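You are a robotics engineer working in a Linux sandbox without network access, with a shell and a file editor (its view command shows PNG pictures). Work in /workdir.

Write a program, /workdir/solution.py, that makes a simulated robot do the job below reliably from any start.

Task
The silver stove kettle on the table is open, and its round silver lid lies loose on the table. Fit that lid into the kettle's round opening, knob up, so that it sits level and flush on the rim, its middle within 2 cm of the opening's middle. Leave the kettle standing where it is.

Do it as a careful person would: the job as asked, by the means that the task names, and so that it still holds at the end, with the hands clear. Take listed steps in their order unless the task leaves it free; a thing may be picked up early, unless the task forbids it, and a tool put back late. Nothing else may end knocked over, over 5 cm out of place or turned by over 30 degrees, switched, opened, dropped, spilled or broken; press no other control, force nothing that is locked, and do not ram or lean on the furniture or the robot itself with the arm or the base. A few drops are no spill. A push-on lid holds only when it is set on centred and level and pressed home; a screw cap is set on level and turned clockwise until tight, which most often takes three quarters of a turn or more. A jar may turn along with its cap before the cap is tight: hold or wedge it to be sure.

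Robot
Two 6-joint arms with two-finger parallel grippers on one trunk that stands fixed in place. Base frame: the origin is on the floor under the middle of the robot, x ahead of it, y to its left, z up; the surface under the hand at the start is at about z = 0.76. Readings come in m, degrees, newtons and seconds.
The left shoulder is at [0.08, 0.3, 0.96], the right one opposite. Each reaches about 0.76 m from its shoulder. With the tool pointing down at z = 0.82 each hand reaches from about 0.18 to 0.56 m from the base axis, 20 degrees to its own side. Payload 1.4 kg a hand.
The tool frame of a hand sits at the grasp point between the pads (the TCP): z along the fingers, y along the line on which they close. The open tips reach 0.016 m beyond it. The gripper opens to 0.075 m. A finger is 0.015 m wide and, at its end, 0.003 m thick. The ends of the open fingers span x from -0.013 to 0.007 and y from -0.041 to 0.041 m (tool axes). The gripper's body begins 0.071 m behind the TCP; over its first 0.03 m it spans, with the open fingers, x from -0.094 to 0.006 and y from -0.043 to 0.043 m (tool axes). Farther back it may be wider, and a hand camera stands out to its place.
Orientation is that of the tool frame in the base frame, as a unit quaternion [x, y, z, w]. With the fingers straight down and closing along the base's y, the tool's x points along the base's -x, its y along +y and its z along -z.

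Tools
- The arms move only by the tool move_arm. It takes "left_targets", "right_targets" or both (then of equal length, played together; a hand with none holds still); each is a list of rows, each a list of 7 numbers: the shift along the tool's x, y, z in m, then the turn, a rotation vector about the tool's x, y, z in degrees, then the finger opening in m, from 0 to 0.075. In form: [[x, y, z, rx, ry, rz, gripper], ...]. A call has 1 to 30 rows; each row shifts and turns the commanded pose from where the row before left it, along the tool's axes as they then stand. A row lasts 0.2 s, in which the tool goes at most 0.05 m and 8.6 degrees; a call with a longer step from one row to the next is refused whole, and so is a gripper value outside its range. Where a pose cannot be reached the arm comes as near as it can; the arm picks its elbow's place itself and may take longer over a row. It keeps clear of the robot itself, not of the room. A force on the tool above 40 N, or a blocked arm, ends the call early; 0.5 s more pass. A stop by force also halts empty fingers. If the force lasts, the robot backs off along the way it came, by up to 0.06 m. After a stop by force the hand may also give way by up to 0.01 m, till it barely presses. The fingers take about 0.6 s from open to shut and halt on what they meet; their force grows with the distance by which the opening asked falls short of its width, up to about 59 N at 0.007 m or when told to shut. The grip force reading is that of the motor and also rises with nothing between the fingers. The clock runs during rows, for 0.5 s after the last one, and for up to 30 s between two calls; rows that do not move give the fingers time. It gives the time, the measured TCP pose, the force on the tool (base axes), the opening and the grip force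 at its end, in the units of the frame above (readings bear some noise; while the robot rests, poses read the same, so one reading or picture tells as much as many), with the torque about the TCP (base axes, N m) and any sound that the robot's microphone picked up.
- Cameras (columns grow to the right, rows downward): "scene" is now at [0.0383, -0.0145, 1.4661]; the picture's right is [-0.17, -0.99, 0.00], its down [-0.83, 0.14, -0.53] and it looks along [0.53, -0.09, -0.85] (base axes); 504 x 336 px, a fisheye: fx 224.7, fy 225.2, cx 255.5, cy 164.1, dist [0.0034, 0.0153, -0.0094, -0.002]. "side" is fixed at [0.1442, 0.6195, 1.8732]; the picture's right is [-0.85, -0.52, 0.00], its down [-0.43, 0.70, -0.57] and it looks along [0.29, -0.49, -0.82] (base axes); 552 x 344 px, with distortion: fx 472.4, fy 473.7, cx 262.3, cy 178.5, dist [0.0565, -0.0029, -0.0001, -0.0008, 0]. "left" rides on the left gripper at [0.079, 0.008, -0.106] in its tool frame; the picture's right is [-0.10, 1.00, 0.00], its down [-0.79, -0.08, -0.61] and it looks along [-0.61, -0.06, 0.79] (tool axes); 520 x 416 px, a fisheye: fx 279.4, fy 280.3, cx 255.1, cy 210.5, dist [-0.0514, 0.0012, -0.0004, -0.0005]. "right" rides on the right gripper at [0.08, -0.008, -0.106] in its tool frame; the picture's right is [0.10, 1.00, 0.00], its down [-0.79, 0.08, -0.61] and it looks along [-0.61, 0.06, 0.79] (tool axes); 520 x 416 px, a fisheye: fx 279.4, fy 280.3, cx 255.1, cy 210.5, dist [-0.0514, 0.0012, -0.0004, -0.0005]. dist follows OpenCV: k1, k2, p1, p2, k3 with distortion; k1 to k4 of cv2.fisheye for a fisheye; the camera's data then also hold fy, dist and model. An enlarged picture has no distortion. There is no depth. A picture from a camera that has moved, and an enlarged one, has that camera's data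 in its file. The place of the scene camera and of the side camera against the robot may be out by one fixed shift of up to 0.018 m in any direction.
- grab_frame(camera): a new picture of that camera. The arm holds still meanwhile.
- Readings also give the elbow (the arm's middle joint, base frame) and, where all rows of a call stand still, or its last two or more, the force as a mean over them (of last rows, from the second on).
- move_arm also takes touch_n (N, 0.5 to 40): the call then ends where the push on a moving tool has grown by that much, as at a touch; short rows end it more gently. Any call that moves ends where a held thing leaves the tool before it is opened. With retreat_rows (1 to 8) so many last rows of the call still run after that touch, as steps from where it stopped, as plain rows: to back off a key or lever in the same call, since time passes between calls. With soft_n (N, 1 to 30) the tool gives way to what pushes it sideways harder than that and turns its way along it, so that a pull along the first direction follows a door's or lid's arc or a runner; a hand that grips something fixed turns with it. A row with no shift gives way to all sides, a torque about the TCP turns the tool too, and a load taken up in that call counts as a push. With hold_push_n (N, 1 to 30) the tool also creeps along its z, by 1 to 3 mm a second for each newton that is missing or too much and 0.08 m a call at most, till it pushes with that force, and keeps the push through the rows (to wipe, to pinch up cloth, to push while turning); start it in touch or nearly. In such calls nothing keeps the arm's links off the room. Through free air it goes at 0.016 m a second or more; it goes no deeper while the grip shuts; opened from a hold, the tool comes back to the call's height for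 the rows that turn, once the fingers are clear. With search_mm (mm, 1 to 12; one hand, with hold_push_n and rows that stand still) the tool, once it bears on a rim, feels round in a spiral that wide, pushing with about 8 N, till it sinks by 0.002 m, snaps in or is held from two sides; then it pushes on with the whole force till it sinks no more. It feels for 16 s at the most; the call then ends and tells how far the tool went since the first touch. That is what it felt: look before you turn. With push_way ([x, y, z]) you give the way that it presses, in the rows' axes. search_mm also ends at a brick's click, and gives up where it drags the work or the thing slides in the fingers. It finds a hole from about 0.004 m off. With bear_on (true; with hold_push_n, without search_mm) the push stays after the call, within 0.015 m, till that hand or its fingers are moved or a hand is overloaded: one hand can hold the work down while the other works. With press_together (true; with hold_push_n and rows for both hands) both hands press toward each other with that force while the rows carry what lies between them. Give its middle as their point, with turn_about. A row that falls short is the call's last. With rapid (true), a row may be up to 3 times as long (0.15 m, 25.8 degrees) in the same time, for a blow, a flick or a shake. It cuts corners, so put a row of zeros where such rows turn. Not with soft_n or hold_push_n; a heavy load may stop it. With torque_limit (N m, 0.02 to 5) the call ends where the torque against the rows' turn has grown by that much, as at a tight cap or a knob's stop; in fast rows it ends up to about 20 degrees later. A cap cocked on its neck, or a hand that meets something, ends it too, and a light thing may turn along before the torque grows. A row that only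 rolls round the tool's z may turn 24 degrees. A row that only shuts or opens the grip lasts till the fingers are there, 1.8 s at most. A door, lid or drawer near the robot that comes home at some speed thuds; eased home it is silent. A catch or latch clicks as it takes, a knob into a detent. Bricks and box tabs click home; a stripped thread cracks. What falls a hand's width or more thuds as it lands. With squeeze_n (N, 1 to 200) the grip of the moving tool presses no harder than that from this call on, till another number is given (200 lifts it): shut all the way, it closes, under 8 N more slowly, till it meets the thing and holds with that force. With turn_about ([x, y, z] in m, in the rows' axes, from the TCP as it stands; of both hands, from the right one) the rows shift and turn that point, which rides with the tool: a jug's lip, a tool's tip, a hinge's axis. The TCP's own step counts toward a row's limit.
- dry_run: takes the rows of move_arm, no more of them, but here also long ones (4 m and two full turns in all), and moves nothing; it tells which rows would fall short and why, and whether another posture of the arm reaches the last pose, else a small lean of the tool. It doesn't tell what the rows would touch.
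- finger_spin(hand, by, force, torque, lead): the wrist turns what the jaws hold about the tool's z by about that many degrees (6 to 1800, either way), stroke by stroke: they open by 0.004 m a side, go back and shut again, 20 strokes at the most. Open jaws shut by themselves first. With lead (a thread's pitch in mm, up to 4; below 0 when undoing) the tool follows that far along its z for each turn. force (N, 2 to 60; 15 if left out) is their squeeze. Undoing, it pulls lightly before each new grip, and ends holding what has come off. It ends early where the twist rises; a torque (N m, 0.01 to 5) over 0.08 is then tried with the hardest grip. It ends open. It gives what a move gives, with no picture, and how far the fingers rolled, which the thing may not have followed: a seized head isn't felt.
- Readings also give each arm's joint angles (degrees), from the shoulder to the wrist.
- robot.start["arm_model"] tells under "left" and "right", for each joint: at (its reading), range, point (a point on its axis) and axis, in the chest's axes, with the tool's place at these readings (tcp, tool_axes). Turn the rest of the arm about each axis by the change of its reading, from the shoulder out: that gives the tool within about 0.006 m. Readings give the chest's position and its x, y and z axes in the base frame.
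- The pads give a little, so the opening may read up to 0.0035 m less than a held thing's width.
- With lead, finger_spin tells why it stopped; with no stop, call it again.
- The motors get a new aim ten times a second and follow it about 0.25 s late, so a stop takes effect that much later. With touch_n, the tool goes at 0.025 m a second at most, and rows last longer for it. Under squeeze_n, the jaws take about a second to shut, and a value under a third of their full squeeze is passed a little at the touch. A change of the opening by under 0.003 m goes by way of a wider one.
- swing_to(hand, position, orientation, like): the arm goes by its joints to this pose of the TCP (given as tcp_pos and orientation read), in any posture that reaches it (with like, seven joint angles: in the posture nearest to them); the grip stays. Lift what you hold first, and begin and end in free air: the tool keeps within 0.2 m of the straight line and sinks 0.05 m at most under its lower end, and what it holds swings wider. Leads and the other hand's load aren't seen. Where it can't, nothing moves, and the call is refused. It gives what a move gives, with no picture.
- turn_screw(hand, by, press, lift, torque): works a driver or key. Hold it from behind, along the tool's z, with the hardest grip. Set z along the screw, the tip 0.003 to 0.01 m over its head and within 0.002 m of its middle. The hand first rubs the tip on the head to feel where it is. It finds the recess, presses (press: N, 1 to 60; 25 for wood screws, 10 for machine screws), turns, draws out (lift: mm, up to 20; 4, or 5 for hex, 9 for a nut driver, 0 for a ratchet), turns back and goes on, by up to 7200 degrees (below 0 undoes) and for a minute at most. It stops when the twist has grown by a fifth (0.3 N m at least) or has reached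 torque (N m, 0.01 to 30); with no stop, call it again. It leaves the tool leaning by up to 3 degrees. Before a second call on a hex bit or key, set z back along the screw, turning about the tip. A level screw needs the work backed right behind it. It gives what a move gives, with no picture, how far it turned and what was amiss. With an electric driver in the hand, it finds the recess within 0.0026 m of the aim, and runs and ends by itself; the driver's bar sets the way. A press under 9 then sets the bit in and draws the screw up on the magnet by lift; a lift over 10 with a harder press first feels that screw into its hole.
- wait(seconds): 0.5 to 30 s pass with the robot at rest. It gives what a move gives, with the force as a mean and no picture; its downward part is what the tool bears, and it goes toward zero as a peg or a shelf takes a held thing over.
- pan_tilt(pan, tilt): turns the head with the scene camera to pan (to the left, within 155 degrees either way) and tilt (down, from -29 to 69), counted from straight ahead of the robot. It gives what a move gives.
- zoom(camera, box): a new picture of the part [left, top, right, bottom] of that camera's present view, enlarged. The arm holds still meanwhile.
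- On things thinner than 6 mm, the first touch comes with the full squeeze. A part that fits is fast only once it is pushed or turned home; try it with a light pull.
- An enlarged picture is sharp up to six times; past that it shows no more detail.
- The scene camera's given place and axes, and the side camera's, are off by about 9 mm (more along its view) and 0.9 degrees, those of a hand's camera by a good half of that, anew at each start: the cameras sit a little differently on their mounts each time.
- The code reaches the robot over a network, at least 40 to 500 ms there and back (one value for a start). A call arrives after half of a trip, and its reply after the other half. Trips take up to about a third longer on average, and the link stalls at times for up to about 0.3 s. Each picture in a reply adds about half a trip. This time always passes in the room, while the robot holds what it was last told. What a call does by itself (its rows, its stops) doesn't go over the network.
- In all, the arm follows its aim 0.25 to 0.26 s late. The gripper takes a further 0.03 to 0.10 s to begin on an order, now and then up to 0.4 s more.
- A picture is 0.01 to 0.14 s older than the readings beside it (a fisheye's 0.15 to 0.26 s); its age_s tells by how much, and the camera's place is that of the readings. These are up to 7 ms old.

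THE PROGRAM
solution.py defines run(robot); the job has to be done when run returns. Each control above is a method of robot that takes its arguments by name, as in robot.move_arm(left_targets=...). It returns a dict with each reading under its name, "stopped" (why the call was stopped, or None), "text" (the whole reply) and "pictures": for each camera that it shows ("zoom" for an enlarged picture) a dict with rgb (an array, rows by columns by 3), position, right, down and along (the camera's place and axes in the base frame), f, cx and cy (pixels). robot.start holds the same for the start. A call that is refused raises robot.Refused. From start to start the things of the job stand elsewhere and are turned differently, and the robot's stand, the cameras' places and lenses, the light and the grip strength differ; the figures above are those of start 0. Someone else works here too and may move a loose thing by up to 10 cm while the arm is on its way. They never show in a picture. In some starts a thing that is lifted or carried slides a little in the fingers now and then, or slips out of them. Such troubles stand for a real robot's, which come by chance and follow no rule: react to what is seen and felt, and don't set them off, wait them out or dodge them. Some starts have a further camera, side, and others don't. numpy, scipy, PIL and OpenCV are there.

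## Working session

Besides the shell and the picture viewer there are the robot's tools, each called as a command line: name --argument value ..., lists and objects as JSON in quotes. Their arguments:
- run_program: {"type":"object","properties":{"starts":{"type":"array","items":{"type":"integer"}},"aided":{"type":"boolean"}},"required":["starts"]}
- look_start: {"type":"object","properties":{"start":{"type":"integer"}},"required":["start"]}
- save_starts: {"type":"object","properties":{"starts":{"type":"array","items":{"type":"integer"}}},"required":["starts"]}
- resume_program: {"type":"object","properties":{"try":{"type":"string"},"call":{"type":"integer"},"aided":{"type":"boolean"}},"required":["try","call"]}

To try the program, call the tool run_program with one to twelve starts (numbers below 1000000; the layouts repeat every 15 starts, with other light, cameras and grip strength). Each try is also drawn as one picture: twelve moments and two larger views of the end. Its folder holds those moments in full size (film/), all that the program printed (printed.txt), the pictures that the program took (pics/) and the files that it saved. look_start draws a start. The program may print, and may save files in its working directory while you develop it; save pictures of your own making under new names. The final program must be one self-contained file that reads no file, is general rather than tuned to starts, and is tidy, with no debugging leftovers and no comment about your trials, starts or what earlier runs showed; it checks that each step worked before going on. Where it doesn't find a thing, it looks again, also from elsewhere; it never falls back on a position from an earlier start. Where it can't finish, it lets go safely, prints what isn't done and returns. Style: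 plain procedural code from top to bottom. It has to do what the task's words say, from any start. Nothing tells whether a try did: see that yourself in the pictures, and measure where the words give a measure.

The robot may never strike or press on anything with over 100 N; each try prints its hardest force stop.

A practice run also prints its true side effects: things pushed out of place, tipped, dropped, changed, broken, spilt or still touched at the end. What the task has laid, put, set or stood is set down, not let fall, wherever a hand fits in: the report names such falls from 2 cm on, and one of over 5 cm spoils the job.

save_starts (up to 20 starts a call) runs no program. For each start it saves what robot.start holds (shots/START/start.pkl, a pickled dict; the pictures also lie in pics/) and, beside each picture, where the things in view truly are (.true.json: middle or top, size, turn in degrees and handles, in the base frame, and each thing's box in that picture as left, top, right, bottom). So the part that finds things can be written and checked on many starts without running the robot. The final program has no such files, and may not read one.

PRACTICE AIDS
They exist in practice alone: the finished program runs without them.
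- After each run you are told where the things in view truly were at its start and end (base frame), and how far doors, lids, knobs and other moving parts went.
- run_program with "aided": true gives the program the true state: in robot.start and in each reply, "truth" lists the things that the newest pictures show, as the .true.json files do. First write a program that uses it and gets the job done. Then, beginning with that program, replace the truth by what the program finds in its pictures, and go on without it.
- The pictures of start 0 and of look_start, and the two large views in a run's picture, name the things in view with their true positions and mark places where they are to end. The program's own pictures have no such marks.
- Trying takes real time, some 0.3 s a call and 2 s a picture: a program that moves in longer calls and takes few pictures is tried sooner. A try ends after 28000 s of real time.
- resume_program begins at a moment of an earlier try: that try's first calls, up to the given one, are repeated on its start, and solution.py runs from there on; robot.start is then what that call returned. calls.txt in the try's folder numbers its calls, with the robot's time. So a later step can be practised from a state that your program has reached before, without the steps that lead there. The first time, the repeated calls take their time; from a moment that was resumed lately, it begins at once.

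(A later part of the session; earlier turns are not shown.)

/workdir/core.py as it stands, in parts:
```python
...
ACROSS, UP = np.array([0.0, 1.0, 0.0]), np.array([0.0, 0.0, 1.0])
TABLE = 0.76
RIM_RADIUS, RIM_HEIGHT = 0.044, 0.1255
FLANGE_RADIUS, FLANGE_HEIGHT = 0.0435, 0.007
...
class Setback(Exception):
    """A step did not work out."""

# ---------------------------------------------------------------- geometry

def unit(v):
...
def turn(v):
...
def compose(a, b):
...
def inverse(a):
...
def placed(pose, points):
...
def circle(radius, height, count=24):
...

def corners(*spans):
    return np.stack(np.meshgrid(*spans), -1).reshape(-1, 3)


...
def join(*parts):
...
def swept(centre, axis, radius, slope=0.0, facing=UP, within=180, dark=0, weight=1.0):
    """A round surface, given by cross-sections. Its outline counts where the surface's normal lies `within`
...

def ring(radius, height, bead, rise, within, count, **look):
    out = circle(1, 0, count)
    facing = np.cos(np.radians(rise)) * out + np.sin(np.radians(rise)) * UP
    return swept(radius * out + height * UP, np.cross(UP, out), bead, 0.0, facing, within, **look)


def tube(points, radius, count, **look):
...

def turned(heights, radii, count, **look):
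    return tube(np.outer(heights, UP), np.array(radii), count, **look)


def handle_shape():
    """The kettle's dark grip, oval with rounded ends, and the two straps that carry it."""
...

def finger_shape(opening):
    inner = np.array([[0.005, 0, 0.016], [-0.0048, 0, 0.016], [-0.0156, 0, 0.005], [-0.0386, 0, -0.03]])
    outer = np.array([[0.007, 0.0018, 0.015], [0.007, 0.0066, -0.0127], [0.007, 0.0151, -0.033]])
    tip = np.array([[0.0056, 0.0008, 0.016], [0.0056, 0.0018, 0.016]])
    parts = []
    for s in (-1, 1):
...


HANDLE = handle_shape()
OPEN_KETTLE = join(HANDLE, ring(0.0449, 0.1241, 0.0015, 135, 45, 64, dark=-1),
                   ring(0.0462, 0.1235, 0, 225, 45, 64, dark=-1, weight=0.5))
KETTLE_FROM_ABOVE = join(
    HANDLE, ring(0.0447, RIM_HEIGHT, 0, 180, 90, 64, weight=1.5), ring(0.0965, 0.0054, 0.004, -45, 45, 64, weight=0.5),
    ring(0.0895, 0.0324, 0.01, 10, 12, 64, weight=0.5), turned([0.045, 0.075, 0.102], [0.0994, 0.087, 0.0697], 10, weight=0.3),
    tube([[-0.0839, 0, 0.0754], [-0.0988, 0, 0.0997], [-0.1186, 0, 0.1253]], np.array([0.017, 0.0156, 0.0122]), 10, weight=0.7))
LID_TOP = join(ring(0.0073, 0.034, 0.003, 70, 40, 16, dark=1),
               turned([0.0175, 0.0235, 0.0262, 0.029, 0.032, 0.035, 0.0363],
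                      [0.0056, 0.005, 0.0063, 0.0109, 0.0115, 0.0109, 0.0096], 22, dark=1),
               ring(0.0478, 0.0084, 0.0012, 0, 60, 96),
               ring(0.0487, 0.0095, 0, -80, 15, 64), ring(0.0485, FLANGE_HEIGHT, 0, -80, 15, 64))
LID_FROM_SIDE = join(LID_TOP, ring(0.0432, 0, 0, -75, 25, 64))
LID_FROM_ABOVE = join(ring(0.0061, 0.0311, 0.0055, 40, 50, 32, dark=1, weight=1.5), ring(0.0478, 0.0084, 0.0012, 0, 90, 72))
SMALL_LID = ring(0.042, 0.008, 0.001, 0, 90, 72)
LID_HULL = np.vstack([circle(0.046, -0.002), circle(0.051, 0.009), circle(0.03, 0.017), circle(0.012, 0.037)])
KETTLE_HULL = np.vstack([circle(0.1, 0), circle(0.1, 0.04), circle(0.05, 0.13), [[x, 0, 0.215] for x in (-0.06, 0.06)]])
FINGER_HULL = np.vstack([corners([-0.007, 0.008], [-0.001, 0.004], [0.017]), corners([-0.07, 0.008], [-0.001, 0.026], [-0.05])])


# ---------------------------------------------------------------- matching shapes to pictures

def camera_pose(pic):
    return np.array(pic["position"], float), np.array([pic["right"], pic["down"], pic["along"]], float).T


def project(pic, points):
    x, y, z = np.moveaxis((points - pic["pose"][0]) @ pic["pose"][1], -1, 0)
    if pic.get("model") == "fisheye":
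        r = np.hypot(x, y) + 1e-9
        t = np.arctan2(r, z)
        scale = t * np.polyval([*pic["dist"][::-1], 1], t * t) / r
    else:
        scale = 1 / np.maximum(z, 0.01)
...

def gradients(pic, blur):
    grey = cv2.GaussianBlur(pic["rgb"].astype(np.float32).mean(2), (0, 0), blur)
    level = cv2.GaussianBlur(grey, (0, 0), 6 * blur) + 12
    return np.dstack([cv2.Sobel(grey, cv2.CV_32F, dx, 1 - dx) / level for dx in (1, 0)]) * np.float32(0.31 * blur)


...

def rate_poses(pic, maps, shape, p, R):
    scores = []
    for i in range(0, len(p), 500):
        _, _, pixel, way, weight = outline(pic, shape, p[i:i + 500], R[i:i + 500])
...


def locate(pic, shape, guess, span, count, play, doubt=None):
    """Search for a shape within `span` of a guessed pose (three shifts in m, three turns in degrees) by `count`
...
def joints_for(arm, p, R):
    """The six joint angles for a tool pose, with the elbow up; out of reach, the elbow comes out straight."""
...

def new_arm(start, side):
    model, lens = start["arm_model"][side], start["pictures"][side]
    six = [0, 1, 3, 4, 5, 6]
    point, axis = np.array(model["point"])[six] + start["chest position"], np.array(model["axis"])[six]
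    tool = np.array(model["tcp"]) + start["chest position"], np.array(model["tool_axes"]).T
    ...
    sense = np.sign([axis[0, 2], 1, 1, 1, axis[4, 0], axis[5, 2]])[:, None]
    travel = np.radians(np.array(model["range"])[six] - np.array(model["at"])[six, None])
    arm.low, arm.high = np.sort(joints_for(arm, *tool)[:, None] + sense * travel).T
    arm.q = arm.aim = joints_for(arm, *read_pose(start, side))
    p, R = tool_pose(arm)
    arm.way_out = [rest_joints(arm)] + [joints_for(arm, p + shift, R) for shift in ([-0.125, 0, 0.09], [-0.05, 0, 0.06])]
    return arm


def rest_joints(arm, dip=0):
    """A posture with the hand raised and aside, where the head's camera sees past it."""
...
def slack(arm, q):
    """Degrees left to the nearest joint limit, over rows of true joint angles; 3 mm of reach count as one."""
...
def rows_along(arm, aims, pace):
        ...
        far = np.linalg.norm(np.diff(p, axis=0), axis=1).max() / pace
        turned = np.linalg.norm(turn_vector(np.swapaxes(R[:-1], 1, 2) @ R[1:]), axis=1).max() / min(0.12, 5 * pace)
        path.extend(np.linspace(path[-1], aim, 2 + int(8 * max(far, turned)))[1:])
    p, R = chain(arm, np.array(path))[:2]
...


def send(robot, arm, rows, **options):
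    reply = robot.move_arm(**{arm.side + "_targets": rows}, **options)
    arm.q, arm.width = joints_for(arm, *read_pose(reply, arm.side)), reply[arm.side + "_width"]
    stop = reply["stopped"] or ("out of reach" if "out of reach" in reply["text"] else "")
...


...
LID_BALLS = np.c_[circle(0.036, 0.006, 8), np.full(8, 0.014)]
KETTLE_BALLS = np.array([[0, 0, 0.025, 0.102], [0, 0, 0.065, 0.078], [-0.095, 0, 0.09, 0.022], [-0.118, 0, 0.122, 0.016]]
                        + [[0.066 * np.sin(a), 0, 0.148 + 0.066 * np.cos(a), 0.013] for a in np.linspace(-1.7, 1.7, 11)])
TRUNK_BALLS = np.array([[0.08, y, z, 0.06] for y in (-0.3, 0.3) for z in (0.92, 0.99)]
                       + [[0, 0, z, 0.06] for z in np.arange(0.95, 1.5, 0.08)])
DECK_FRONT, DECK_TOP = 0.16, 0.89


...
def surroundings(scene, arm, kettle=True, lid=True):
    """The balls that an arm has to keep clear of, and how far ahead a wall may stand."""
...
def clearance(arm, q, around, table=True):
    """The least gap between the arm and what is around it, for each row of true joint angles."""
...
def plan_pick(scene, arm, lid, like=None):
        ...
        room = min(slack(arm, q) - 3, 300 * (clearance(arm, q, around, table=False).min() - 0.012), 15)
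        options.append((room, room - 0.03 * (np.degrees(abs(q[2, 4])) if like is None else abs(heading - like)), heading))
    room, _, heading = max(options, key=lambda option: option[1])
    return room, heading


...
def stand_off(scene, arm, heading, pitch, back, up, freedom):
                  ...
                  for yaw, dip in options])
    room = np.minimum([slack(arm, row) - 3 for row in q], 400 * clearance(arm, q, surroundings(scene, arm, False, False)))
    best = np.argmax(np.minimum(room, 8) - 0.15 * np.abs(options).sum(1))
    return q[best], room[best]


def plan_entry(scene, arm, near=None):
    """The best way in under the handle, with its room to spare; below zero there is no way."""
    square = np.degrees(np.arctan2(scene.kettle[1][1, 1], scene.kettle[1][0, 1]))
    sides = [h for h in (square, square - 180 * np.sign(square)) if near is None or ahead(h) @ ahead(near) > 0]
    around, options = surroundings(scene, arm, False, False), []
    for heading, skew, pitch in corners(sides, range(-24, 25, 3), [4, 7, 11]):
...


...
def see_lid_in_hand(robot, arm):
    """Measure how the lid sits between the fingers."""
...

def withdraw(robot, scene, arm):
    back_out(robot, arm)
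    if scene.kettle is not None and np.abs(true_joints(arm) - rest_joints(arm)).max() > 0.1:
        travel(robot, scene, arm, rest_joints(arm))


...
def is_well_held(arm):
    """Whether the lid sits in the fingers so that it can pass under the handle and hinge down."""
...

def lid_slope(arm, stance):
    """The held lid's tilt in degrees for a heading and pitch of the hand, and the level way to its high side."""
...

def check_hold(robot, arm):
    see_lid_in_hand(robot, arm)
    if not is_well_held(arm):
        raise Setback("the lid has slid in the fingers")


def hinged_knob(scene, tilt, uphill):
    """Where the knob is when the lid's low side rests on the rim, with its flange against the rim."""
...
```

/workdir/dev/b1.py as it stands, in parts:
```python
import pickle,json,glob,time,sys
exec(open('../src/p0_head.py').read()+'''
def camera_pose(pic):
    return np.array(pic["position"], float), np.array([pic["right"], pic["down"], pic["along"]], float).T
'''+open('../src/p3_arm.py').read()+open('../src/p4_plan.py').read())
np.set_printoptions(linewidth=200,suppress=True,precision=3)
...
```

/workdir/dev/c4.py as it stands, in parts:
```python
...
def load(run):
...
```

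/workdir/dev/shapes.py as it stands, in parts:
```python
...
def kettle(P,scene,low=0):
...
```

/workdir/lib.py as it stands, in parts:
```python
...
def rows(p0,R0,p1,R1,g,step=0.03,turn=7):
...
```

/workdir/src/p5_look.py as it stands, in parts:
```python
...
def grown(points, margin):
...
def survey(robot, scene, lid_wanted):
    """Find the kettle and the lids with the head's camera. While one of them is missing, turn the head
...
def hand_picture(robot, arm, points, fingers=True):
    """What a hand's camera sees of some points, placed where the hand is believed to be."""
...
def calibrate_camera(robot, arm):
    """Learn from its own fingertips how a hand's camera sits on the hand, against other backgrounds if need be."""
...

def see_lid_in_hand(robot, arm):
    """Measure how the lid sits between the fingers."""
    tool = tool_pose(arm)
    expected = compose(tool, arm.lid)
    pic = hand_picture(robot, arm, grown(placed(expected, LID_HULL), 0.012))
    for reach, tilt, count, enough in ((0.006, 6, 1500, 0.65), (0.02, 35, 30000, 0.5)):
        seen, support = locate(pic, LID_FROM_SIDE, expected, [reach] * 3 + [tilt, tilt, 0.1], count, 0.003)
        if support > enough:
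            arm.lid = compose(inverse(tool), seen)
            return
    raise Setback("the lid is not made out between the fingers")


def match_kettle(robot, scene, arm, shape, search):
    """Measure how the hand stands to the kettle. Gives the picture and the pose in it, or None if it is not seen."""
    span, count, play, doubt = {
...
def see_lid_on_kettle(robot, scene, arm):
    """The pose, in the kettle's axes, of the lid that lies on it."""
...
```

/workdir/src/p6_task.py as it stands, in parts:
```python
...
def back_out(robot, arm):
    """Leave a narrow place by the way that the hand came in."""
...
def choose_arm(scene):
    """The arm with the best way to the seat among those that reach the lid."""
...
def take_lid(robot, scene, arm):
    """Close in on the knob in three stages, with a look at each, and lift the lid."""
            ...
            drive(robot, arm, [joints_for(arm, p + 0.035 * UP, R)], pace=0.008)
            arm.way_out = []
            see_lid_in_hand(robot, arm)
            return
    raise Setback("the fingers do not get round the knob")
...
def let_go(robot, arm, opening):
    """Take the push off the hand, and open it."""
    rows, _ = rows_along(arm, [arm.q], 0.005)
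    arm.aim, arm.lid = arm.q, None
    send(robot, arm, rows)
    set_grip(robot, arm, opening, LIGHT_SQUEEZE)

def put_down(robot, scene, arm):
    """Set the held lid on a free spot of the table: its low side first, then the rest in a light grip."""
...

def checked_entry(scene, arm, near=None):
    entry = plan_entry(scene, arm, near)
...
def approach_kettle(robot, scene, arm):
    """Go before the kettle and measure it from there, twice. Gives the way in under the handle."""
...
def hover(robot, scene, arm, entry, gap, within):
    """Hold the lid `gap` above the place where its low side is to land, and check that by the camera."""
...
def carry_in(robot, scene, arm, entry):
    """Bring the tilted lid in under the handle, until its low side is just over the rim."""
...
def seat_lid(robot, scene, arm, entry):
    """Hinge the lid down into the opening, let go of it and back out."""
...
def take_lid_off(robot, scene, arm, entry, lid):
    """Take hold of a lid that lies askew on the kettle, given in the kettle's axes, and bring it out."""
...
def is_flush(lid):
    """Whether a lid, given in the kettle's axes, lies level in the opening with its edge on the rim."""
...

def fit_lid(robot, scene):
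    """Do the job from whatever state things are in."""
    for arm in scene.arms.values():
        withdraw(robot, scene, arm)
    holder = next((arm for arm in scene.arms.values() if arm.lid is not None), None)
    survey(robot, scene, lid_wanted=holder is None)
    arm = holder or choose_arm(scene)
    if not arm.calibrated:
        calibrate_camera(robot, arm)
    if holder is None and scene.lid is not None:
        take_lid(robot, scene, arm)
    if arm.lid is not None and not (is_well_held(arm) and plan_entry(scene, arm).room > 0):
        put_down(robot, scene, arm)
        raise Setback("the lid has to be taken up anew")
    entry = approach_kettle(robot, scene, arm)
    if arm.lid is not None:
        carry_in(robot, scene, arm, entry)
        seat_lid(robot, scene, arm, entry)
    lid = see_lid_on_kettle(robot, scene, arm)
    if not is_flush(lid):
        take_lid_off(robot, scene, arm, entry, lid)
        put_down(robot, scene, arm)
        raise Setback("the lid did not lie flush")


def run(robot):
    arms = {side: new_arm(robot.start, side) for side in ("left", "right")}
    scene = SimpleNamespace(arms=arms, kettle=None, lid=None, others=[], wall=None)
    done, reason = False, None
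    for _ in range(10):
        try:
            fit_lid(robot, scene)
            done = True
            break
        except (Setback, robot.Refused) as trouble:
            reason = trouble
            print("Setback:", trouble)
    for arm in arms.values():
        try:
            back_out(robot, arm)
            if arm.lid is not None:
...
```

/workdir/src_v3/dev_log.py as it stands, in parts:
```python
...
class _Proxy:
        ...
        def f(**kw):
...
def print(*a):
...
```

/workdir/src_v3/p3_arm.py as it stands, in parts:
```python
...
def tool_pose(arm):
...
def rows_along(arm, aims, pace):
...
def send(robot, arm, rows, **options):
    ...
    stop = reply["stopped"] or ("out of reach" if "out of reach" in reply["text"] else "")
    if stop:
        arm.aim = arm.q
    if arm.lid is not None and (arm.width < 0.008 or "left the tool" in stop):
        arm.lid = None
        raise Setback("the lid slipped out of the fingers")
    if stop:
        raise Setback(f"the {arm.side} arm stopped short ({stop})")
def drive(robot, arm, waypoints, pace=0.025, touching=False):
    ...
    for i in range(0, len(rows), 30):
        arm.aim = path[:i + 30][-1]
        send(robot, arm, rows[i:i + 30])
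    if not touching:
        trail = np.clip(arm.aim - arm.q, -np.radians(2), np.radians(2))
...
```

```bash
cd /workdir; python3 - <<'E'
def edit(path, pairs):
    s=open(path).read()
    for a,b in pairs:
        assert s.count(a)==1,(path,a)
        s=s.replace(a,b)
    open(path,'w').write(s)

edit('src/p0_head.py',[
('''TABLE = 0.76
RIM_RADIUS''','''TABLE = 0.76  # lengths are in metres
RIM_RADIUS'''),
('''# ---------------------------------------------------------------- geometry
''','''# ---------------------------------------------------------------- geometry (a pose is a place and a rotation matrix)
'''),
('''def corners(*spans):
''','''def corners(*spans):
    """All combinations of three lists of values, as rows."""
'''),
])
s=open('src/p1_shapes.py').read()
tail='''HANDLE = handle_shape()
OPEN_KETTLE = join(
    HANDLE,
    ring(0.0449, 0.1241, 0.0015, 135, 45, 64, dark=-1),  # rim, from inside
    ring(0.0462, 0.1235, 0, 225, 45, 64, dark=-1, weight=0.5))
KETTLE_FROM_ABOVE = join(
    HANDLE,
    ring(0.0447, RIM_HEIGHT, 0, 180, 90, 64, weight=1.5),  # opening
    ring(0.0965, 0.0054, 0.004, -45, 45, 64, weight=0.5),  # foot
    ring(0.0895, 0.0324, 0.01, 10, 12, 64, weight=0.5),  # belly
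    turned([0.045, 0.075, 0.102], [0.0994, 0.087, 0.0697], 10, weight=0.3),  # shoulder
    tube([[-0.0839, 0, 0.0754], [-0.0988, 0, 0.0997], [-0.1186, 0, 0.1253]],
         np.array([0.017, 0.0156, 0.0122]), 10, weight=0.7))  # spout
LID_TOP = join(
    ring(0.0073, 0.034, 0.003, 70, 40, 16, dark=1),  # knob
    turned([0.0175, 0.0235, 0.0262, 0.029, 0.032, 0.035, 0.0363],
           [0.0056, 0.005, 0.0063, 0.0109, 0.0115, 0.0109, 0.0096], 22, dark=1),
    ring(0.0478, 0.0084, 0.0012, 0, 60, 96),  # edge
    ring(0.0487, 0.0095, 0, -80, 15, 64),
    ring(0.0485, FLANGE_HEIGHT, 0, -80, 15, 64))
LID_FROM_SIDE = join(LID_TOP, ring(0.0432, 0, 0, -75, 25, 64))
LID_FROM_ABOVE = join(
    ring(0.0061, 0.0311, 0.0055, 40, 50, 32, dark=1, weight=1.5),  # knob
    ring(0.0478, 0.0084, 0.0012, 0, 90, 72))  # edge
SMALL_LID = ring(0.042, 0.008, 0.001, 0, 90, 72)

LID_HULL = np.vstack([circle(0.046, -0.002), circle(0.051, 0.009), circle(0.03, 0.017), circle(0.012, 0.037)])
KETTLE_HULL = np.vstack([circle(0.1, 0), circle(0.1, 0.04), circle(0.05, 0.13), corners([-0.06, 0.06], [0], [0.215])])
FINGER_HULL = np.vstack([corners([-0.007, 0.008], [-0.001, 0.004], [0.017]),
                         corners([-0.07, 0.008], [-0.001, 0.026], [-0.05])])


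'''
s=s[:s.index('HANDLE = handle_shape()')]+tail
open('src/p1_shapes.py','w').write(s)
edit('src/p1_shapes.py',[
('''def ring(radius, height, bead, rise, within, count, **look):
''','''def ring(radius, height, bead, rise, within, count, **look):
    """A level ring with a round bead, of which the part counts that faces `rise` degrees above outward."""
'''),
('''def turned(heights, radii, count, **look):
''','''def turned(heights, radii, count, **look):
    """A body of revolution about the upright axis."""
'''),
('''def finger_shape(opening):
''','''def finger_shape(opening):
    """The edges of both fingers, in tool axes."""
'''),
])
edit('src/p2_see.py',[
('''def gradients(pic, blur):
''','''def gradients(pic, blur):
    """The slopes of a picture's brightness, relative to the brightness round about."""
'''),
('''def rate_poses(pic, maps, shape, p, R):
''','''def rate_poses(pic, maps, shape, p, R):
    """How well a shape's outline meets edges, for each of many poses."""
'''),
])
edit('src/p3_arm.py',[
('''def new_arm(start, side):
''','''def new_arm(start, side):
    """An arm's measures and state. `q` and `aim` are its joints as read and as commanded, `offset` is what they
    read too little, `lid` is the held lid's pose in tool axes, and `way_out` lists the postures to retreat by."""
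'''),
('''    travel = np.radians(np.array(model["range"])''','''    play = np.radians(np.array(model["range"])'''),
('''sense * travel).T''','''sense * play).T'''),
('''    arm.way_out = [rest_joints(arm)] + [joints_for(arm, p + shift, R) for shift in ([-0.125, 0, 0.09], [-0.05, 0, 0.06])]
''','''    rise = [joints_for(arm, p + shift, R) for shift in ([-0.125, 0, 0.09], [-0.05, 0, 0.06])]
    arm.way_out = [rest_joints(arm)] + rise
'''),
('''        turned = np.linalg.norm(turn_vector''','''        swung = np.linalg.norm(turn_vector'''),
('max(far, turned)','max(far, swung)'),
('''def send(robot, arm, rows, **options):
''','''def send(robot, arm, rows, **options):
    """Play rows, take in the readings, and check that the arm got through and still has its load."""
'''),
])
edit('src/p4_plan.py',[
('''KETTLE_BALLS = np.array([[0, 0, 0.025, 0.102], [0, 0, 0.065, 0.078], [-0.095, 0, 0.09, 0.022], [-0.118, 0, 0.122, 0.016]]
                        + [[0.066 * np.sin(a), 0, 0.148 + 0.066 * np.cos(a), 0.013] for a in np.linspace(-1.7, 1.7, 11)])
''','''KETTLE_BALLS = np.array(
    [[0, 0, 0.025, 0.102], [0, 0, 0.065, 0.078], [-0.095, 0, 0.09, 0.022], [-0.118, 0, 0.122, 0.016]]
    + [[0.066 * np.sin(a), 0, 0.148 + 0.066 * np.cos(a), 0.013] for a in np.linspace(-1.7, 1.7, 11)])
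'''),
('''DECK_FRONT, DECK_TOP = 0.16, 0.89
''','''DECK_FRONT, DECK_TOP = 0.16, 0.89  # the robot's own base
'''),
('''        options.append((room, room - 0.03 * (np.degrees(abs(q[2, 4])) if like is None else abs(heading - like)), heading))
''','''        strain = np.degrees(abs(q[2, 4])) if like is None else abs(heading - like)
        options.append((room, room - 0.03 * strain, heading))
'''),
('''    room = np.minimum([slack(arm, row) - 3 for row in q], 400 * clearance(arm, q, surroundings(scene, arm, False, False)))
''','''    gaps = clearance(arm, q, surroundings(scene, arm, kettle=False, lid=False))
    room = np.minimum([slack(arm, row) - 3 for row in q], 400 * gaps)
'''),
('surroundings(scene, arm, False, False), []','surroundings(scene, arm, kettle=False, lid=False), []'),
('''    """The best way in under the handle, with its room to spare; below zero there is no way."""
''','''    """The best way in under the handle: the hand's heading and pitch, a posture to look from, one just before
    the handle, and the room to spare, which is below zero if there is no way."""
'''),
])
s=open('src/p6_task.py').read()
ch='''def check_hold(robot, arm):
    see_lid_in_hand(robot, arm)
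    if not is_well_held(arm):
        raise Setback("the lid has slid in the fingers")


'''
s=s.replace(ch,'').replace('def lid_slope(',ch+'def lid_slope(')
open('src/p6_task.py','w').write(s)
edit('src/p6_task.py',[
('''def withdraw(robot, scene, arm):
''','''def withdraw(robot, scene, arm):
    """Bring an arm to rest, clear of the things and of the head's view."""
'''),
])
E
./build.sh; tail -c 300 src/p1_shapes.py | cat -A | tail -4; grep -n -B3 "^# -----" core.py | head -60; awk 'length>120{print FILENAME":"FNR": "length}' core.py; sed -n '/^def run/,$p' core.py
```

```text
FINGER_HULL = np.vstack([corners([-0.007, 0.008], [-0.001, 0.004], [0.017]),$
                         corners([-0.07, 0.008], [-0.001, 0.026], [-0.05])])$
$
$
28-    """A step did not work out."""
29-
30-
31:# ---------------------------------------------------------------- geometry (a pose is a place and a rotation matrix)
--
83-    return np.stack(np.meshgrid(*spans), -1).reshape(-1, 3)
84-
85-
86:# ---------------------------------------------------------------- shapes
--
181-                         corners([-0.07, 0.008], [-0.001, 0.026], [-0.05])])
182-
183-
184:# ---------------------------------------------------------------- matching shapes to pictures
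--
325-    return (placed(pose, -pivot), pose[1]), support
326-
327-
328:# ---------------------------------------------------------------- the arms
--
479-    send(robot, arm, [[0.0] * 6 + [opening]] * 5, squeeze_n=squeeze)
480-
481-
482:# ---------------------------------------------------------------- planning
--
631-    return max(options, key=lambda entry: entry.merit)
632-
633-
634:# ---------------------------------------------------------------- looking
--
805-    return compose(inverse(kettle), lid)
806-
807-
808:# ---------------------------------------------------------------- the steps of the job
def run(robot):
    arms = {side: new_arm(robot.start, side) for side in ("left", "right")}
    scene = SimpleNamespace(arms=arms, kettle=None, lid=None, others=[], wall=None)
    done, reason = False, None
    for _ in range(10):
        try:
            fit_lid(robot, scene)
            done = True
            break
        except (Setback, robot.Refused) as trouble:
            reason = trouble
            print("Setback:", trouble)
    for arm in arms.values():
        try:
            back_out(robot, arm)
            if arm.lid is not None:
                put_down(robot, scene, arm)
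            withdraw(robot, scene, arm)
        except (Setback, robot.Refused) as trouble:
            print(f"The {arm.side} arm is not back at rest:", trouble)
    print("Done: the lid sits flush on the kettle." if done else f"Not done: the lid is not fitted, as {reason}.")
```

```bash
cd /workdir; python3 dev/vf.py 3 0.9 045_start7:12,13,22; for r in runs/043_* runs/045_*; do echo $r $(grep -B2 "in hand" $r/log.txt | grep LID_FROM | awk '{print $6}') "| table" $(grep -B1 "on table" $r/log.txt | grep LID_FROM | awk '{print $6}') "| open" $(grep OPEN_KETTLE $r/log.txt | awk '{print $6}') "| above" $(grep KETTLE_FROM_AB $r/log.txt | awk '{print $6}'|head -3); done
```

```text
runs/043_start20 0.73 0.86 0.82 | table 0.74 0.70 0.73 | open 0.85 0.80 | above 0.62 0.72 0.70
runs/043_start21 0.70 0.84 0.80 | table 0.74 0.70 0.68 0.72 | open 0.87 0.88 | above 0.77 0.79 0.78
runs/043_start22 0.74 0.87 0.81 | table 0.78 0.71 0.71 | open 0.78 0.78 | above 0.65 0.71 0.66
runs/043_start23 0.67 0.78 0.75 | table 0.64 0.64 0.68 | open 0.82 0.78 | above 0.47 0.56 0.58
runs/043_start24 0.80 0.87 0.81 | table 0.74 0.72 0.76 | open 0.87 0.85 | above 0.56 0.65 0.64
runs/043_start25 0.77 0.74 0.80 | table 0.72 0.67 0.76 | open 0.83 0.82 | above 0.67 0.74 0.74
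runs/043_start26 0.80 0.78 0.76 | table 0.69 0.71 0.59 0.73 | open 0.74 0.69 | above 0.51 0.61 0.59
runs/043_start27 0.74 0.81 0.79 | table 0.71 0.70 0.77 | open 0.83 0.83 | above 0.59 0.69 0.65
runs/043_start28 0.74 0.71 0.77 | table 0.68 0.66 0.61 0.72 | open 0.82 0.73 | above 0.49 0.59 0.58
runs/043_start29 0.76 0.83 0.82 | table 0.68 0.70 0.76 | open 0.77 0.72 | above 0.61 0.68 0.66
runs/043_start30 0.78 0.82 0.80 | table 0.74 0.76 0.76 0.81 | open 0.68 0.72 | above 0.58 0.70 0.69
runs/043_start31 0.70 0.74 0.76 | table 0.68 0.66 0.70 | open 0.82 0.85 | above 0.60 0.71 0.70
runs/045_start10 0.83 0.85 0.81 | table 0.62 0.75 0.73 0.80 | open 0.80 0.78 | above 0.73 0.75 0.74
runs/045_start12 0.82 0.81 0.77 | table 0.71 0.72 0.79 | open 0.60 0.72 | above 0.58 0.61 0.63
runs/045_start13 0.73 0.77 0.77 | table 0.59 0.74 0.67 0.72 | open 0.89 0.74 | above 0.47 0.56 0.55
runs/045_start14 0.75 0.77 0.74 0.75 | table 0.56 0.63 0.61 0.70 0.71 0.65 0.63 0.67 0.69 0.66 0.70 | open 0.87 0.84 | above 0.52 0.61 0.54
runs/045_start2 0.79 0.72 0.82 0.83 | table 0.61 0.74 0.66 0.71 0.58 0.66 0.75 | open 0.87 0.87 | above 0.75 0.81 0.79
runs/045_start4 0.69 0.80 0.81 0.76 | table 0.62 0.67 0.63 0.73 | open 0.14 0.85 0.83 | above 0.47 0.55 0.52
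runs/045_start7 0.77 0.53 0.50 0.58 0.58 0.56 0.55 | table 0.69 0.76 0.70 0.78 | open 0.34 0.85 0.81 | above 0.67 0.68 0.67
runs/045_start9 0.71 0.81 0.81 0.77 | table 0.51 0.75 0.73 0.73 | open 0.04 0.84 0.82 | above 0.59 0.66 0.66
```

View /workdir/v/f.png

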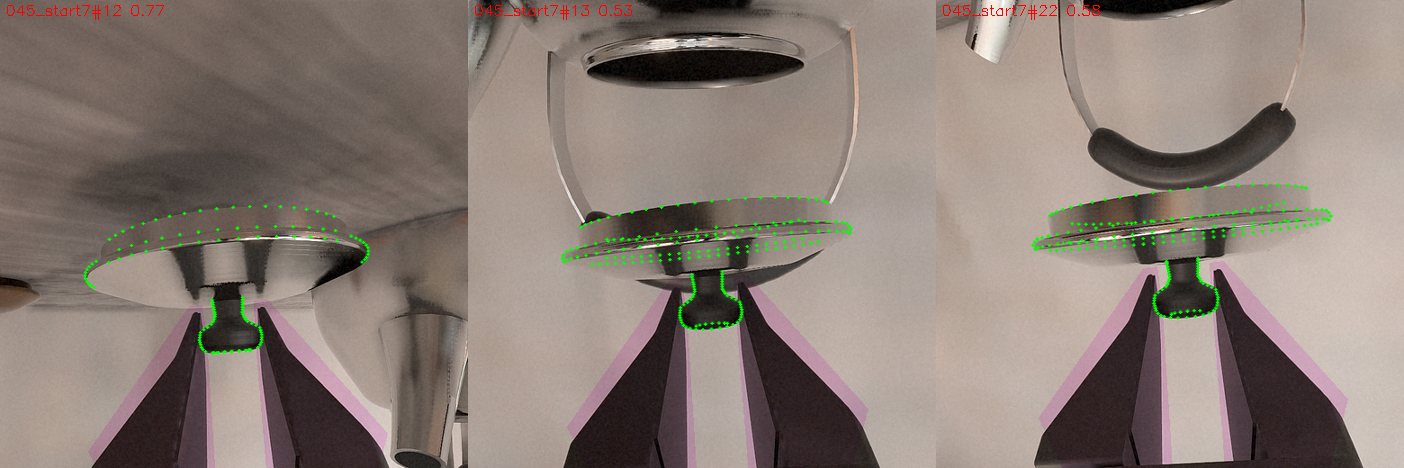

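```bash
cd /workdir; python3 - <<'E'
def edit(path, pairs):
    s=open(path).read()
    for a,b in pairs:
        assert s.count(a)==1,(path,a)
        s=s.replace(a,b)
    open(path,'w').write(s)
s=open('src/p5_look.py').read()
old=s[s.index('def see_lid_in_hand('):s.index('def match_kettle(')]
edit('src/p5_look.py',[(old,'''def see_lid_in_hand(robot, arm):
    """Measure how the lid sits between the fingers. Gives whether it was made out."""
    tool = tool_pose(arm)
    expected = compose(tool, arm.lid)
    pic = hand_picture(robot, arm, grown(placed(expected, LID_HULL), 0.012))
    fits = [locate(pic, LID_FROM_SIDE, expected, [0.006] * 3 + [6, 6, 0.1], 1500, 0.003)]
    if fits[0][1] < 0.65:
        fits.append(locate(pic, LID_FROM_SIDE, expected, [0.02] * 3 + [35, 35, 0.1], 30000, 0.003))
    seen, support = max(fits, key=lambda fit: fit[1])
    if support > 0.45:
        arm.lid = compose(inverse(tool), seen)
    return support > 0.45


''')])
s=open('src/p6_task.py').read()
ch=s[s.index('def check_hold('):s.index('def lid_slope(')]
run=s[s.index('def fit_lid('):]
edit('src/p6_task.py',[
(ch,''),
('''            arm.way_out = []
            see_lid_in_hand(robot, arm)
''','''            arm.way_out = []
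'''),
('''def checked_entry(''','''def check_hold(robot, scene, arm):
    """Make sure that the lid sits well in the fingers. If it does not, set it down to be taken up anew."""
    if not (see_lid_in_hand(robot, arm) and is_well_held(arm)):
        back_out(robot, arm)
        put_down(robot, scene, arm)
        raise Setback("the lid did not sit well in the fingers")


def checked_entry('''),
('''    if arm.lid is not None:
        check_hold(robot, arm)
''','''    if arm.lid is not None:
        check_hold(robot, scene, arm)
'''),
('''    check_hold(robot, arm)
    hover(''','''    check_hold(robot, scene, arm)
    hover('''),
(run,'''def fit_lid(robot, scene):
    """Do the job from whatever state things are in. A lid that is not on the table is looked for on the kettle."""
    for arm in scene.arms.values():
        withdraw(robot, scene, arm)
    holder = next((arm for arm in scene.arms.values() if arm.lid is not None), None)
    survey(robot, scene, lid_wanted=holder is None)
    arm = holder or choose_arm(scene)
    if not arm.calibrated:
        calibrate_camera(robot, arm)

    if holder is None and scene.lid is not None:
        take_lid(robot, scene, arm)
    if arm.lid is not None:
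        check_hold(robot, scene, arm)
        if plan_entry(scene, arm).room < 0:
            put_down(robot, scene, arm)
            raise Setback(f"the {arm.side} arm cannot bring the lid in under the handle")

    entry = approach_kettle(robot, scene, arm)
    if arm.lid is not None:
        carry_in(robot, scene, arm, entry)
        seat_lid(robot, scene, arm, entry)

    lid = see_lid_on_kettle(robot, scene, arm)
    if not is_flush(lid):
        take_lid_off(robot, scene, arm, entry, lid)
        put_down(robot, scene, arm)
        raise Setback("the lid did not lie flush")


def stand_down(robot, scene):
    """Set down a lid that is still held, and bring both arms to rest."""
    for arm in scene.arms.values():
        back_out(robot, arm)
        if arm.lid is not None:
            put_down(robot, scene, arm)
        withdraw(robot, scene, arm)


def persist(step, robot, scene, tries):
    """Try a step until it works. Gives None if it did, else the last trouble."""
    for _ in range(tries):
        try:
            step(robot, scene)
            return None
        except (Setback, robot.Refused) as setback:
            trouble = str(setback)
            print(f"Setback: {trouble}.")
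    return trouble


def run(robot):
    arms = {side: new_arm(robot.start, side) for side in ("left", "right")}
    scene = SimpleNamespace(arms=arms, kettle=None, lid=None, others=[], wall=None)
    trouble = persist(fit_lid, robot, scene, tries=10)
    if persist(stand_down, robot, scene, tries=3):
        print("Not done: the arms are not back at rest.")
    print(f"Not done: the lid is not fitted, as {trouble}." if trouble else "Done: the lid sits flush on the kettle.")


''')])
s=open('src/p6_task.py').read().rstrip('\n')+'\n'; open('src/p6_task.py','w').write(s)
edit('src/p3_arm.py',[
('''def send(robot, arm, rows, **options):
    """Play rows, take in the readings, and check that the arm got through and still has its load."""
''','''def send(robot, arm, rows, aim, **options):
    """Play rows that end at an aim, take in the readings, and check that the arm got through with its load."""
'''),
('''    if stop:
        arm.aim = arm.q
''','''    arm.aim = arm.q if stop else aim
'''),
('''        arm.aim = path[:i + 30][-1]
        send(robot, arm, rows[i:i + 30])
''','''        send(robot, arm, rows[i:i + 30], path[:i + 30][-1])
'''),
('[opening]] * 5, squeeze_n','[opening]] * 5, arm.aim, squeeze_n'),
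])
edit('src/p6_task.py',[
('''    rows, _ = rows_along(arm, [arm.q], 0.005)
    arm.aim, arm.lid = arm.q, None
    send(robot, arm, rows)
''','''    arm.lid = None
    send(robot, arm, rows_along(arm, [arm.q], 0.005)[0], arm.q)
''')])
E
./build.sh; cd dev; cat > c11.py <<'E'
import sys,glob,os,pickle,json,numpy as np
sys.path.insert(0,'/workdir'); import core as C
yaw={}
for k in range(15):
    T=json.load(open(glob.glob(f'/workdir/shots/{k}/pics/*side*.true.json')[0]))['things']
    yaw[k]=[t['yaw'] for t in T if t['name']=='stove kettle'][0]
for d in sorted(sum((glob.glob('/workdir/runs/'+p) for p in sys.argv[1:]),[])):
    F=pickle.load(open(d+'/fits.pkl','rb')); k=int(d.split('start')[1])%15
    K=[f for f in F if f['shape']=='KETTLE_FROM_ABOVE' and f['count']==1000]
    o=[]
    for a,b in zip(K[::2],K[1::2]):
        e=[abs((np.degrees(np.arctan2(f['pose'][1][1,0],f['pose'][1][0,0]))-yaw[k]+180)%360-180) for f in (a,b)]
        if e[0]>e[1]: a,b=b,a
        o.append('%+.3f'%(a['support']-b['support']))
    print(os.path.basename(d),yaw[k],*o)
E
python3 c11.py '043_*' '045_*' '023_*'
```

```text
023_start0 -9.0 +0.021
023_start1 -32.0 +0.021
023_start10 86.0 +0.010
023_start11 -175.0 +0.018
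023_start12 161.0 +0.022
023_start13 175.0 +0.017
023_start14 175.0 +0.063
023_start17 -82.0 +0.011 +0.013 +0.016 +0.008 +0.040 +0.038 +0.040 +0.015 +0.006 +0.015 +0.014
023_start6 108.0 +0.022 +0.020 +0.023 +0.028 +0.045 +0.019
023_start7 81.0 -0.000
023_start8 -173.0 +0.015 +0.013 +0.010 -0.002 -0.004 +0.022 +0.008 -0.030 +0.022
023_start9 65.0 +0.005
043_start20 -110.0 +0.025
043_start21 108.0 +0.013
043_start22 81.0 +0.049
043_start23 -173.0 +0.019
043_start24 65.0 +0.010
043_start25 86.0 +0.001
043_start26 -175.0 +0.026
043_start27 161.0 +0.038
043_start28 175.0 +0.004
043_start29 175.0 +0.019
043_start30 -9.0 +0.017
043_start31 -32.0 +0.014
045_start10 86.0 +0.010
045_start12 161.0 +0.022 +0.022
045_start13 175.0 +0.017
045_start14 175.0 +0.068 +0.085 +0.059
045_start2 -82.0 +0.019 +0.015
045_start4 167.0 +0.025 +0.032
045_start7 81.0 -0.003 +0.009
045_start9 65.0 +0.003 +0.003
```

```bash
cd /workdir; python3 dev/vf.py 4 0.75 043_start25:1,2 043_start28:1,2 045_start7:1,2 045_start9:1,2 043_start21:1,2 043_start31:1,2
```

```text
(no output)
```

View /workdir/v/f.png

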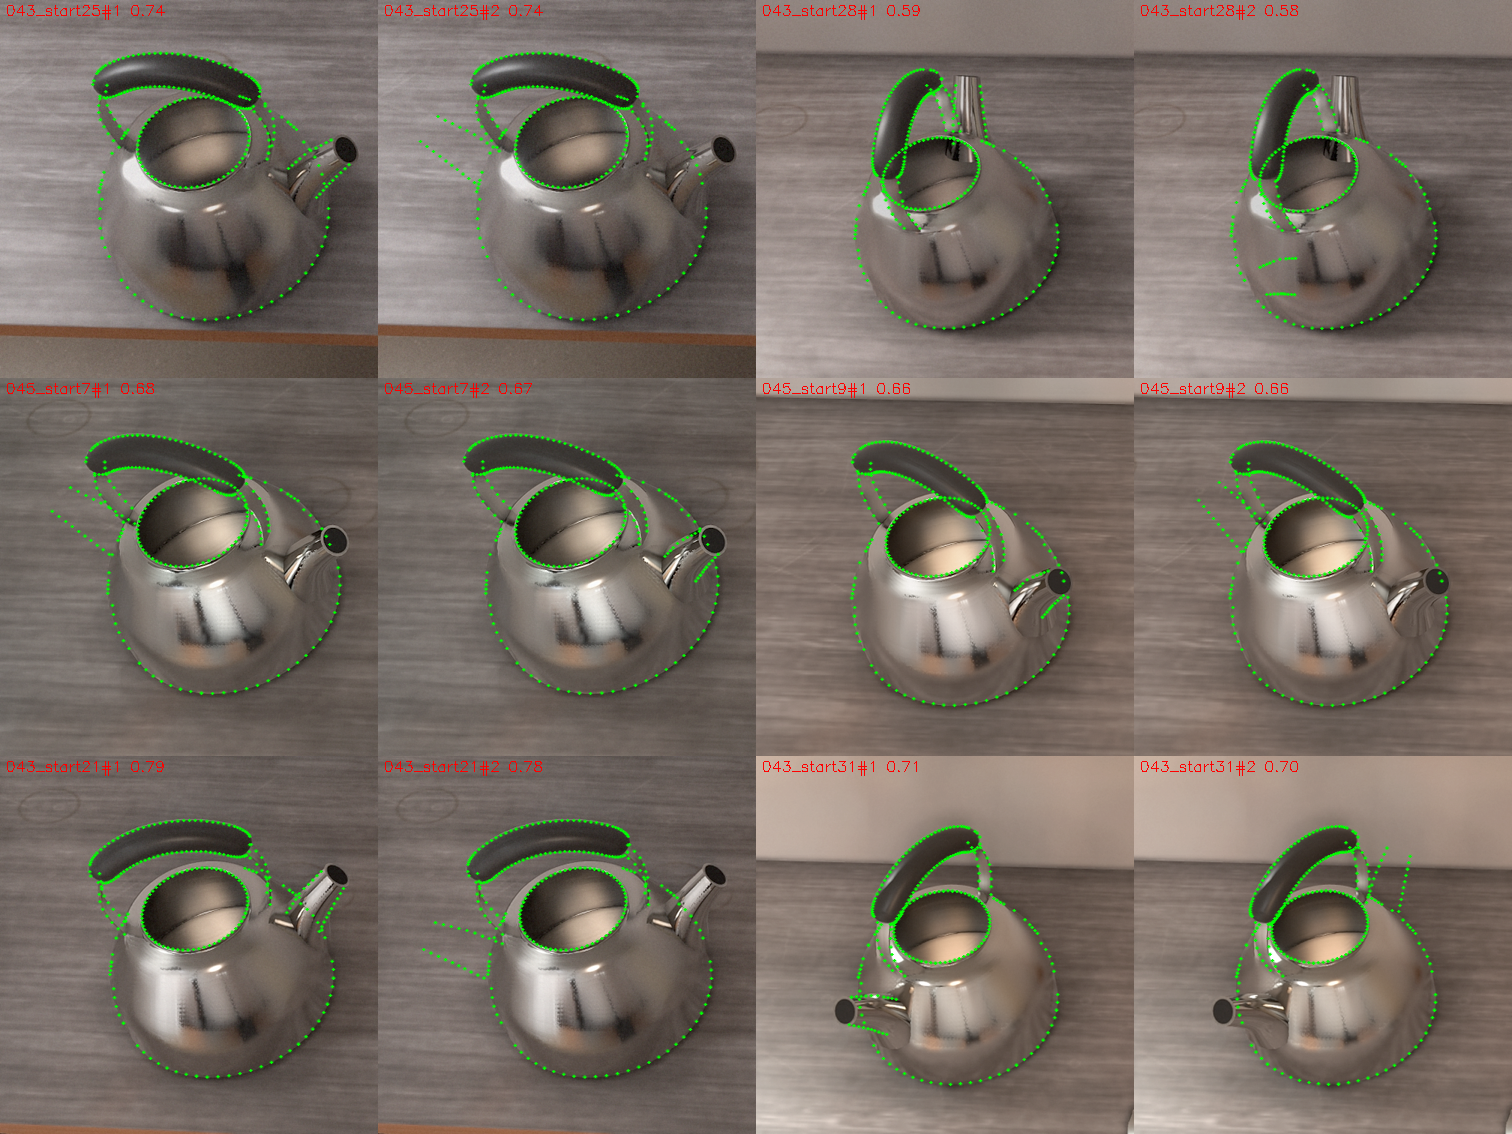

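```bash
cd /workdir/dev; cat > c12.py <<'E'
import sys,glob,os,pickle,json,numpy as np,cv2
sys.path.insert(0,'/workdir'); import core as C
from scipy.optimize import minimize
yaw={}
for k in range(15):
    T=json.load(open(glob.glob(f'/workdir/shots/{k}/pics/*side*.true.json')[0]))['things']
    yaw[k]=[t['yaw'] for t in T if t['name']=='stove kettle'][0]
D=[]
for d in sorted(sum((glob.glob('/workdir/runs/'+p) for p in ('043_*','045_*','023_*','044_*')),[])):
    F=pickle.load(open(d+'/fits.pkl','rb')); k=int(d.split('start')[1])%15
    K=[f for f in F if f['shape']=='KETTLE_FROM_ABOVE' and f['count']==1000]
    for a,b in list(zip(K[::2],K[1::2]))[:(9 if '023_start8' in d else 1)]:
        e=[abs((np.degrees(np.arctan2(f['pose'][1][1,0],f['pose'][1][0,0]))-yaw[k]+180)%360-180) for f in (a,b)]
        if e[0]>e[1]: a,b=b,a
        for f in (a,b):
            for n in('rgb','hidden'): f['pic'][n]=cv2.imdecode(f['pic'][n],cv2.IMREAD_UNCHANGED)
        D.append((os.path.basename(d),a,b))
pickle.dump(D,open('/tmp/spout.pkl','wb'))
def ring(x):
    n=np.array([-np.sin(x[3]),0,np.cos(x[3])]); u=np.cross(C.ACROSS,n); t=np.arange(24)*np.pi/12
    return x[:3]/1000*[1,0,1]+x[4]/1000*(np.outer(np.cos(t),u)+np.outer(np.sin(t),C.ACROSS))
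G=[cv2.GaussianBlur(np.log(a['pic']['rgb'].mean(2).astype(np.float32)+10),(0,0),1.5) for _,a,_ in D]
def cost(x):
    s=0
    for g,(_,a,_) in zip(G,D):
        v=[]
        for dr in (-1.5,1.5):
            p=C.project(a['pic'],C.placed(a['pose'],ring(x+[0,0,0,0,dr]))).astype(np.float32)
            v.append(cv2.remap(g,p[None,:,0],p[None,:,1],cv2.INTER_LINEAR).mean())
        s+=v[0]-v[1]
    return s/len(D)
rng=np.random.default_rng(0)
X=[np.array([rng.uniform(-130,-112),0,rng.uniform(118,138),rng.uniform(0.2,1.0),rng.uniform(7,11)]) for _ in range(400)]
x=min(X,key=cost); r=minimize(cost,x,method='Nelder-Mead'); print(r.x,r.fun)
E
python3 c12.py
```

```text
[-1.24339318e+02  1.05561697e-03  1.31599063e+02  6.74954341e-01
  1.05454261e+01] -0.3639896512031555
```

```bash
cd /workdir/dev; cat > c13.py <<'E'
import sys,pickle,numpy as np,cv2
sys.path.insert(0,'/workdir'); import core as C
D=pickle.load(open('/tmp/spout.pkl','rb'))
out=C.circle(1,0,20)@C.turn(-0.675*C.ACROSS).T
axis=C.turn(-0.675*C.ACROSS)@C.UP
MOUTH=C.swept([-0.1243,0,0.1316]+0.0105*out,np.cross(axis,out),0,facing=out,within=90,dark=1,weight=1.5)
S=C.join(C.KETTLE_FROM_ABOVE,MOUTH)
for name,a,b in D:
    s=[C.locate(f['pic'],S,f['guess'],f['span'],f['count'],f['play'])[1] for f in (a,b)]
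    print(name,'%+.3f -> %+.3f (%.2f)'%(a['support']-b['support'],s[0]-s[1],s[0]))
E
python3 c13.py
```

```text
023_start0 +0.021 -> +0.112 (0.72)
023_start1 +0.021 -> +0.114 (0.72)
023_start10 +0.010 -> +0.083 (0.74)
023_start11 +0.018 -> +0.046 (0.64)
023_start12 +0.022 -> +0.052 (0.60)
023_start13 +0.017 -> +0.039 (0.53)
023_start14 +0.063 -> +0.073 (0.56)
023_start17 +0.011 -> +0.082 (0.79)
023_start6 +0.022 -> +0.111 (0.83)
023_start7 -0.000 -> +0.095 (0.71)
023_start8 +0.015 -> +0.015 (0.55)
023_start8 +0.013 -> +0.052 (0.52)
023_start8 +0.010 -> +0.030 (0.49)
023_start8 -0.002 -> -0.125 (0.21)
023_start8 -0.004 -> +0.001 (0.48)
023_start8 +0.022 -> +0.058 (0.53)
023_start8 +0.008 -> +0.034 (0.53)
023_start8 -0.030 -> +0.022 (0.47)
023_start8 +0.022 -> +0.045 (0.54)
023_start9 +0.005 -> +0.095 (0.68)
043_start20 +0.025 -> +0.088 (0.72)
043_start21 +0.013 -> +0.101 (0.80)
043_start22 +0.049 -> +0.149 (0.74)
043_start23 +0.019 -> +0.030 (0.54)
043_start24 +0.010 -> +0.106 (0.68)
043_start25 +0.001 -> +0.086 (0.75)
043_start26 +0.026 -> +0.042 (0.57)
043_start27 +0.038 -> +0.073 (0.65)
043_start28 +0.004 -> +0.039 (0.57)
043_start29 +0.019 -> +0.036 (0.63)
043_start30 +0.017 -> +0.082 (0.70)
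043_start31 +0.014 -> +0.106 (0.73)
044_start1 +0.029 -> +0.077 (0.78)
044_start13 +0.030 -> +0.110 (0.79)
044_start3 +0.026 -> +0.035 (0.51)
044_start8 +0.026 -> +0.090 (0.80)
045_start10 +0.010 -> +0.083 (0.75)
045_start12 +0.022 -> +0.051 (0.60)
045_start13 +0.017 -> +0.039 (0.53)
045_start14 +0.068 -> +0.081 (0.56)
045_start2 +0.019 -> +0.092 (0.81)
045_start4 +0.025 -> +0.075 (0.55)
045_start7 -0.003 -> +0.096 (0.71)
045_start9 +0.003 -> +0.093 (0.68)
```

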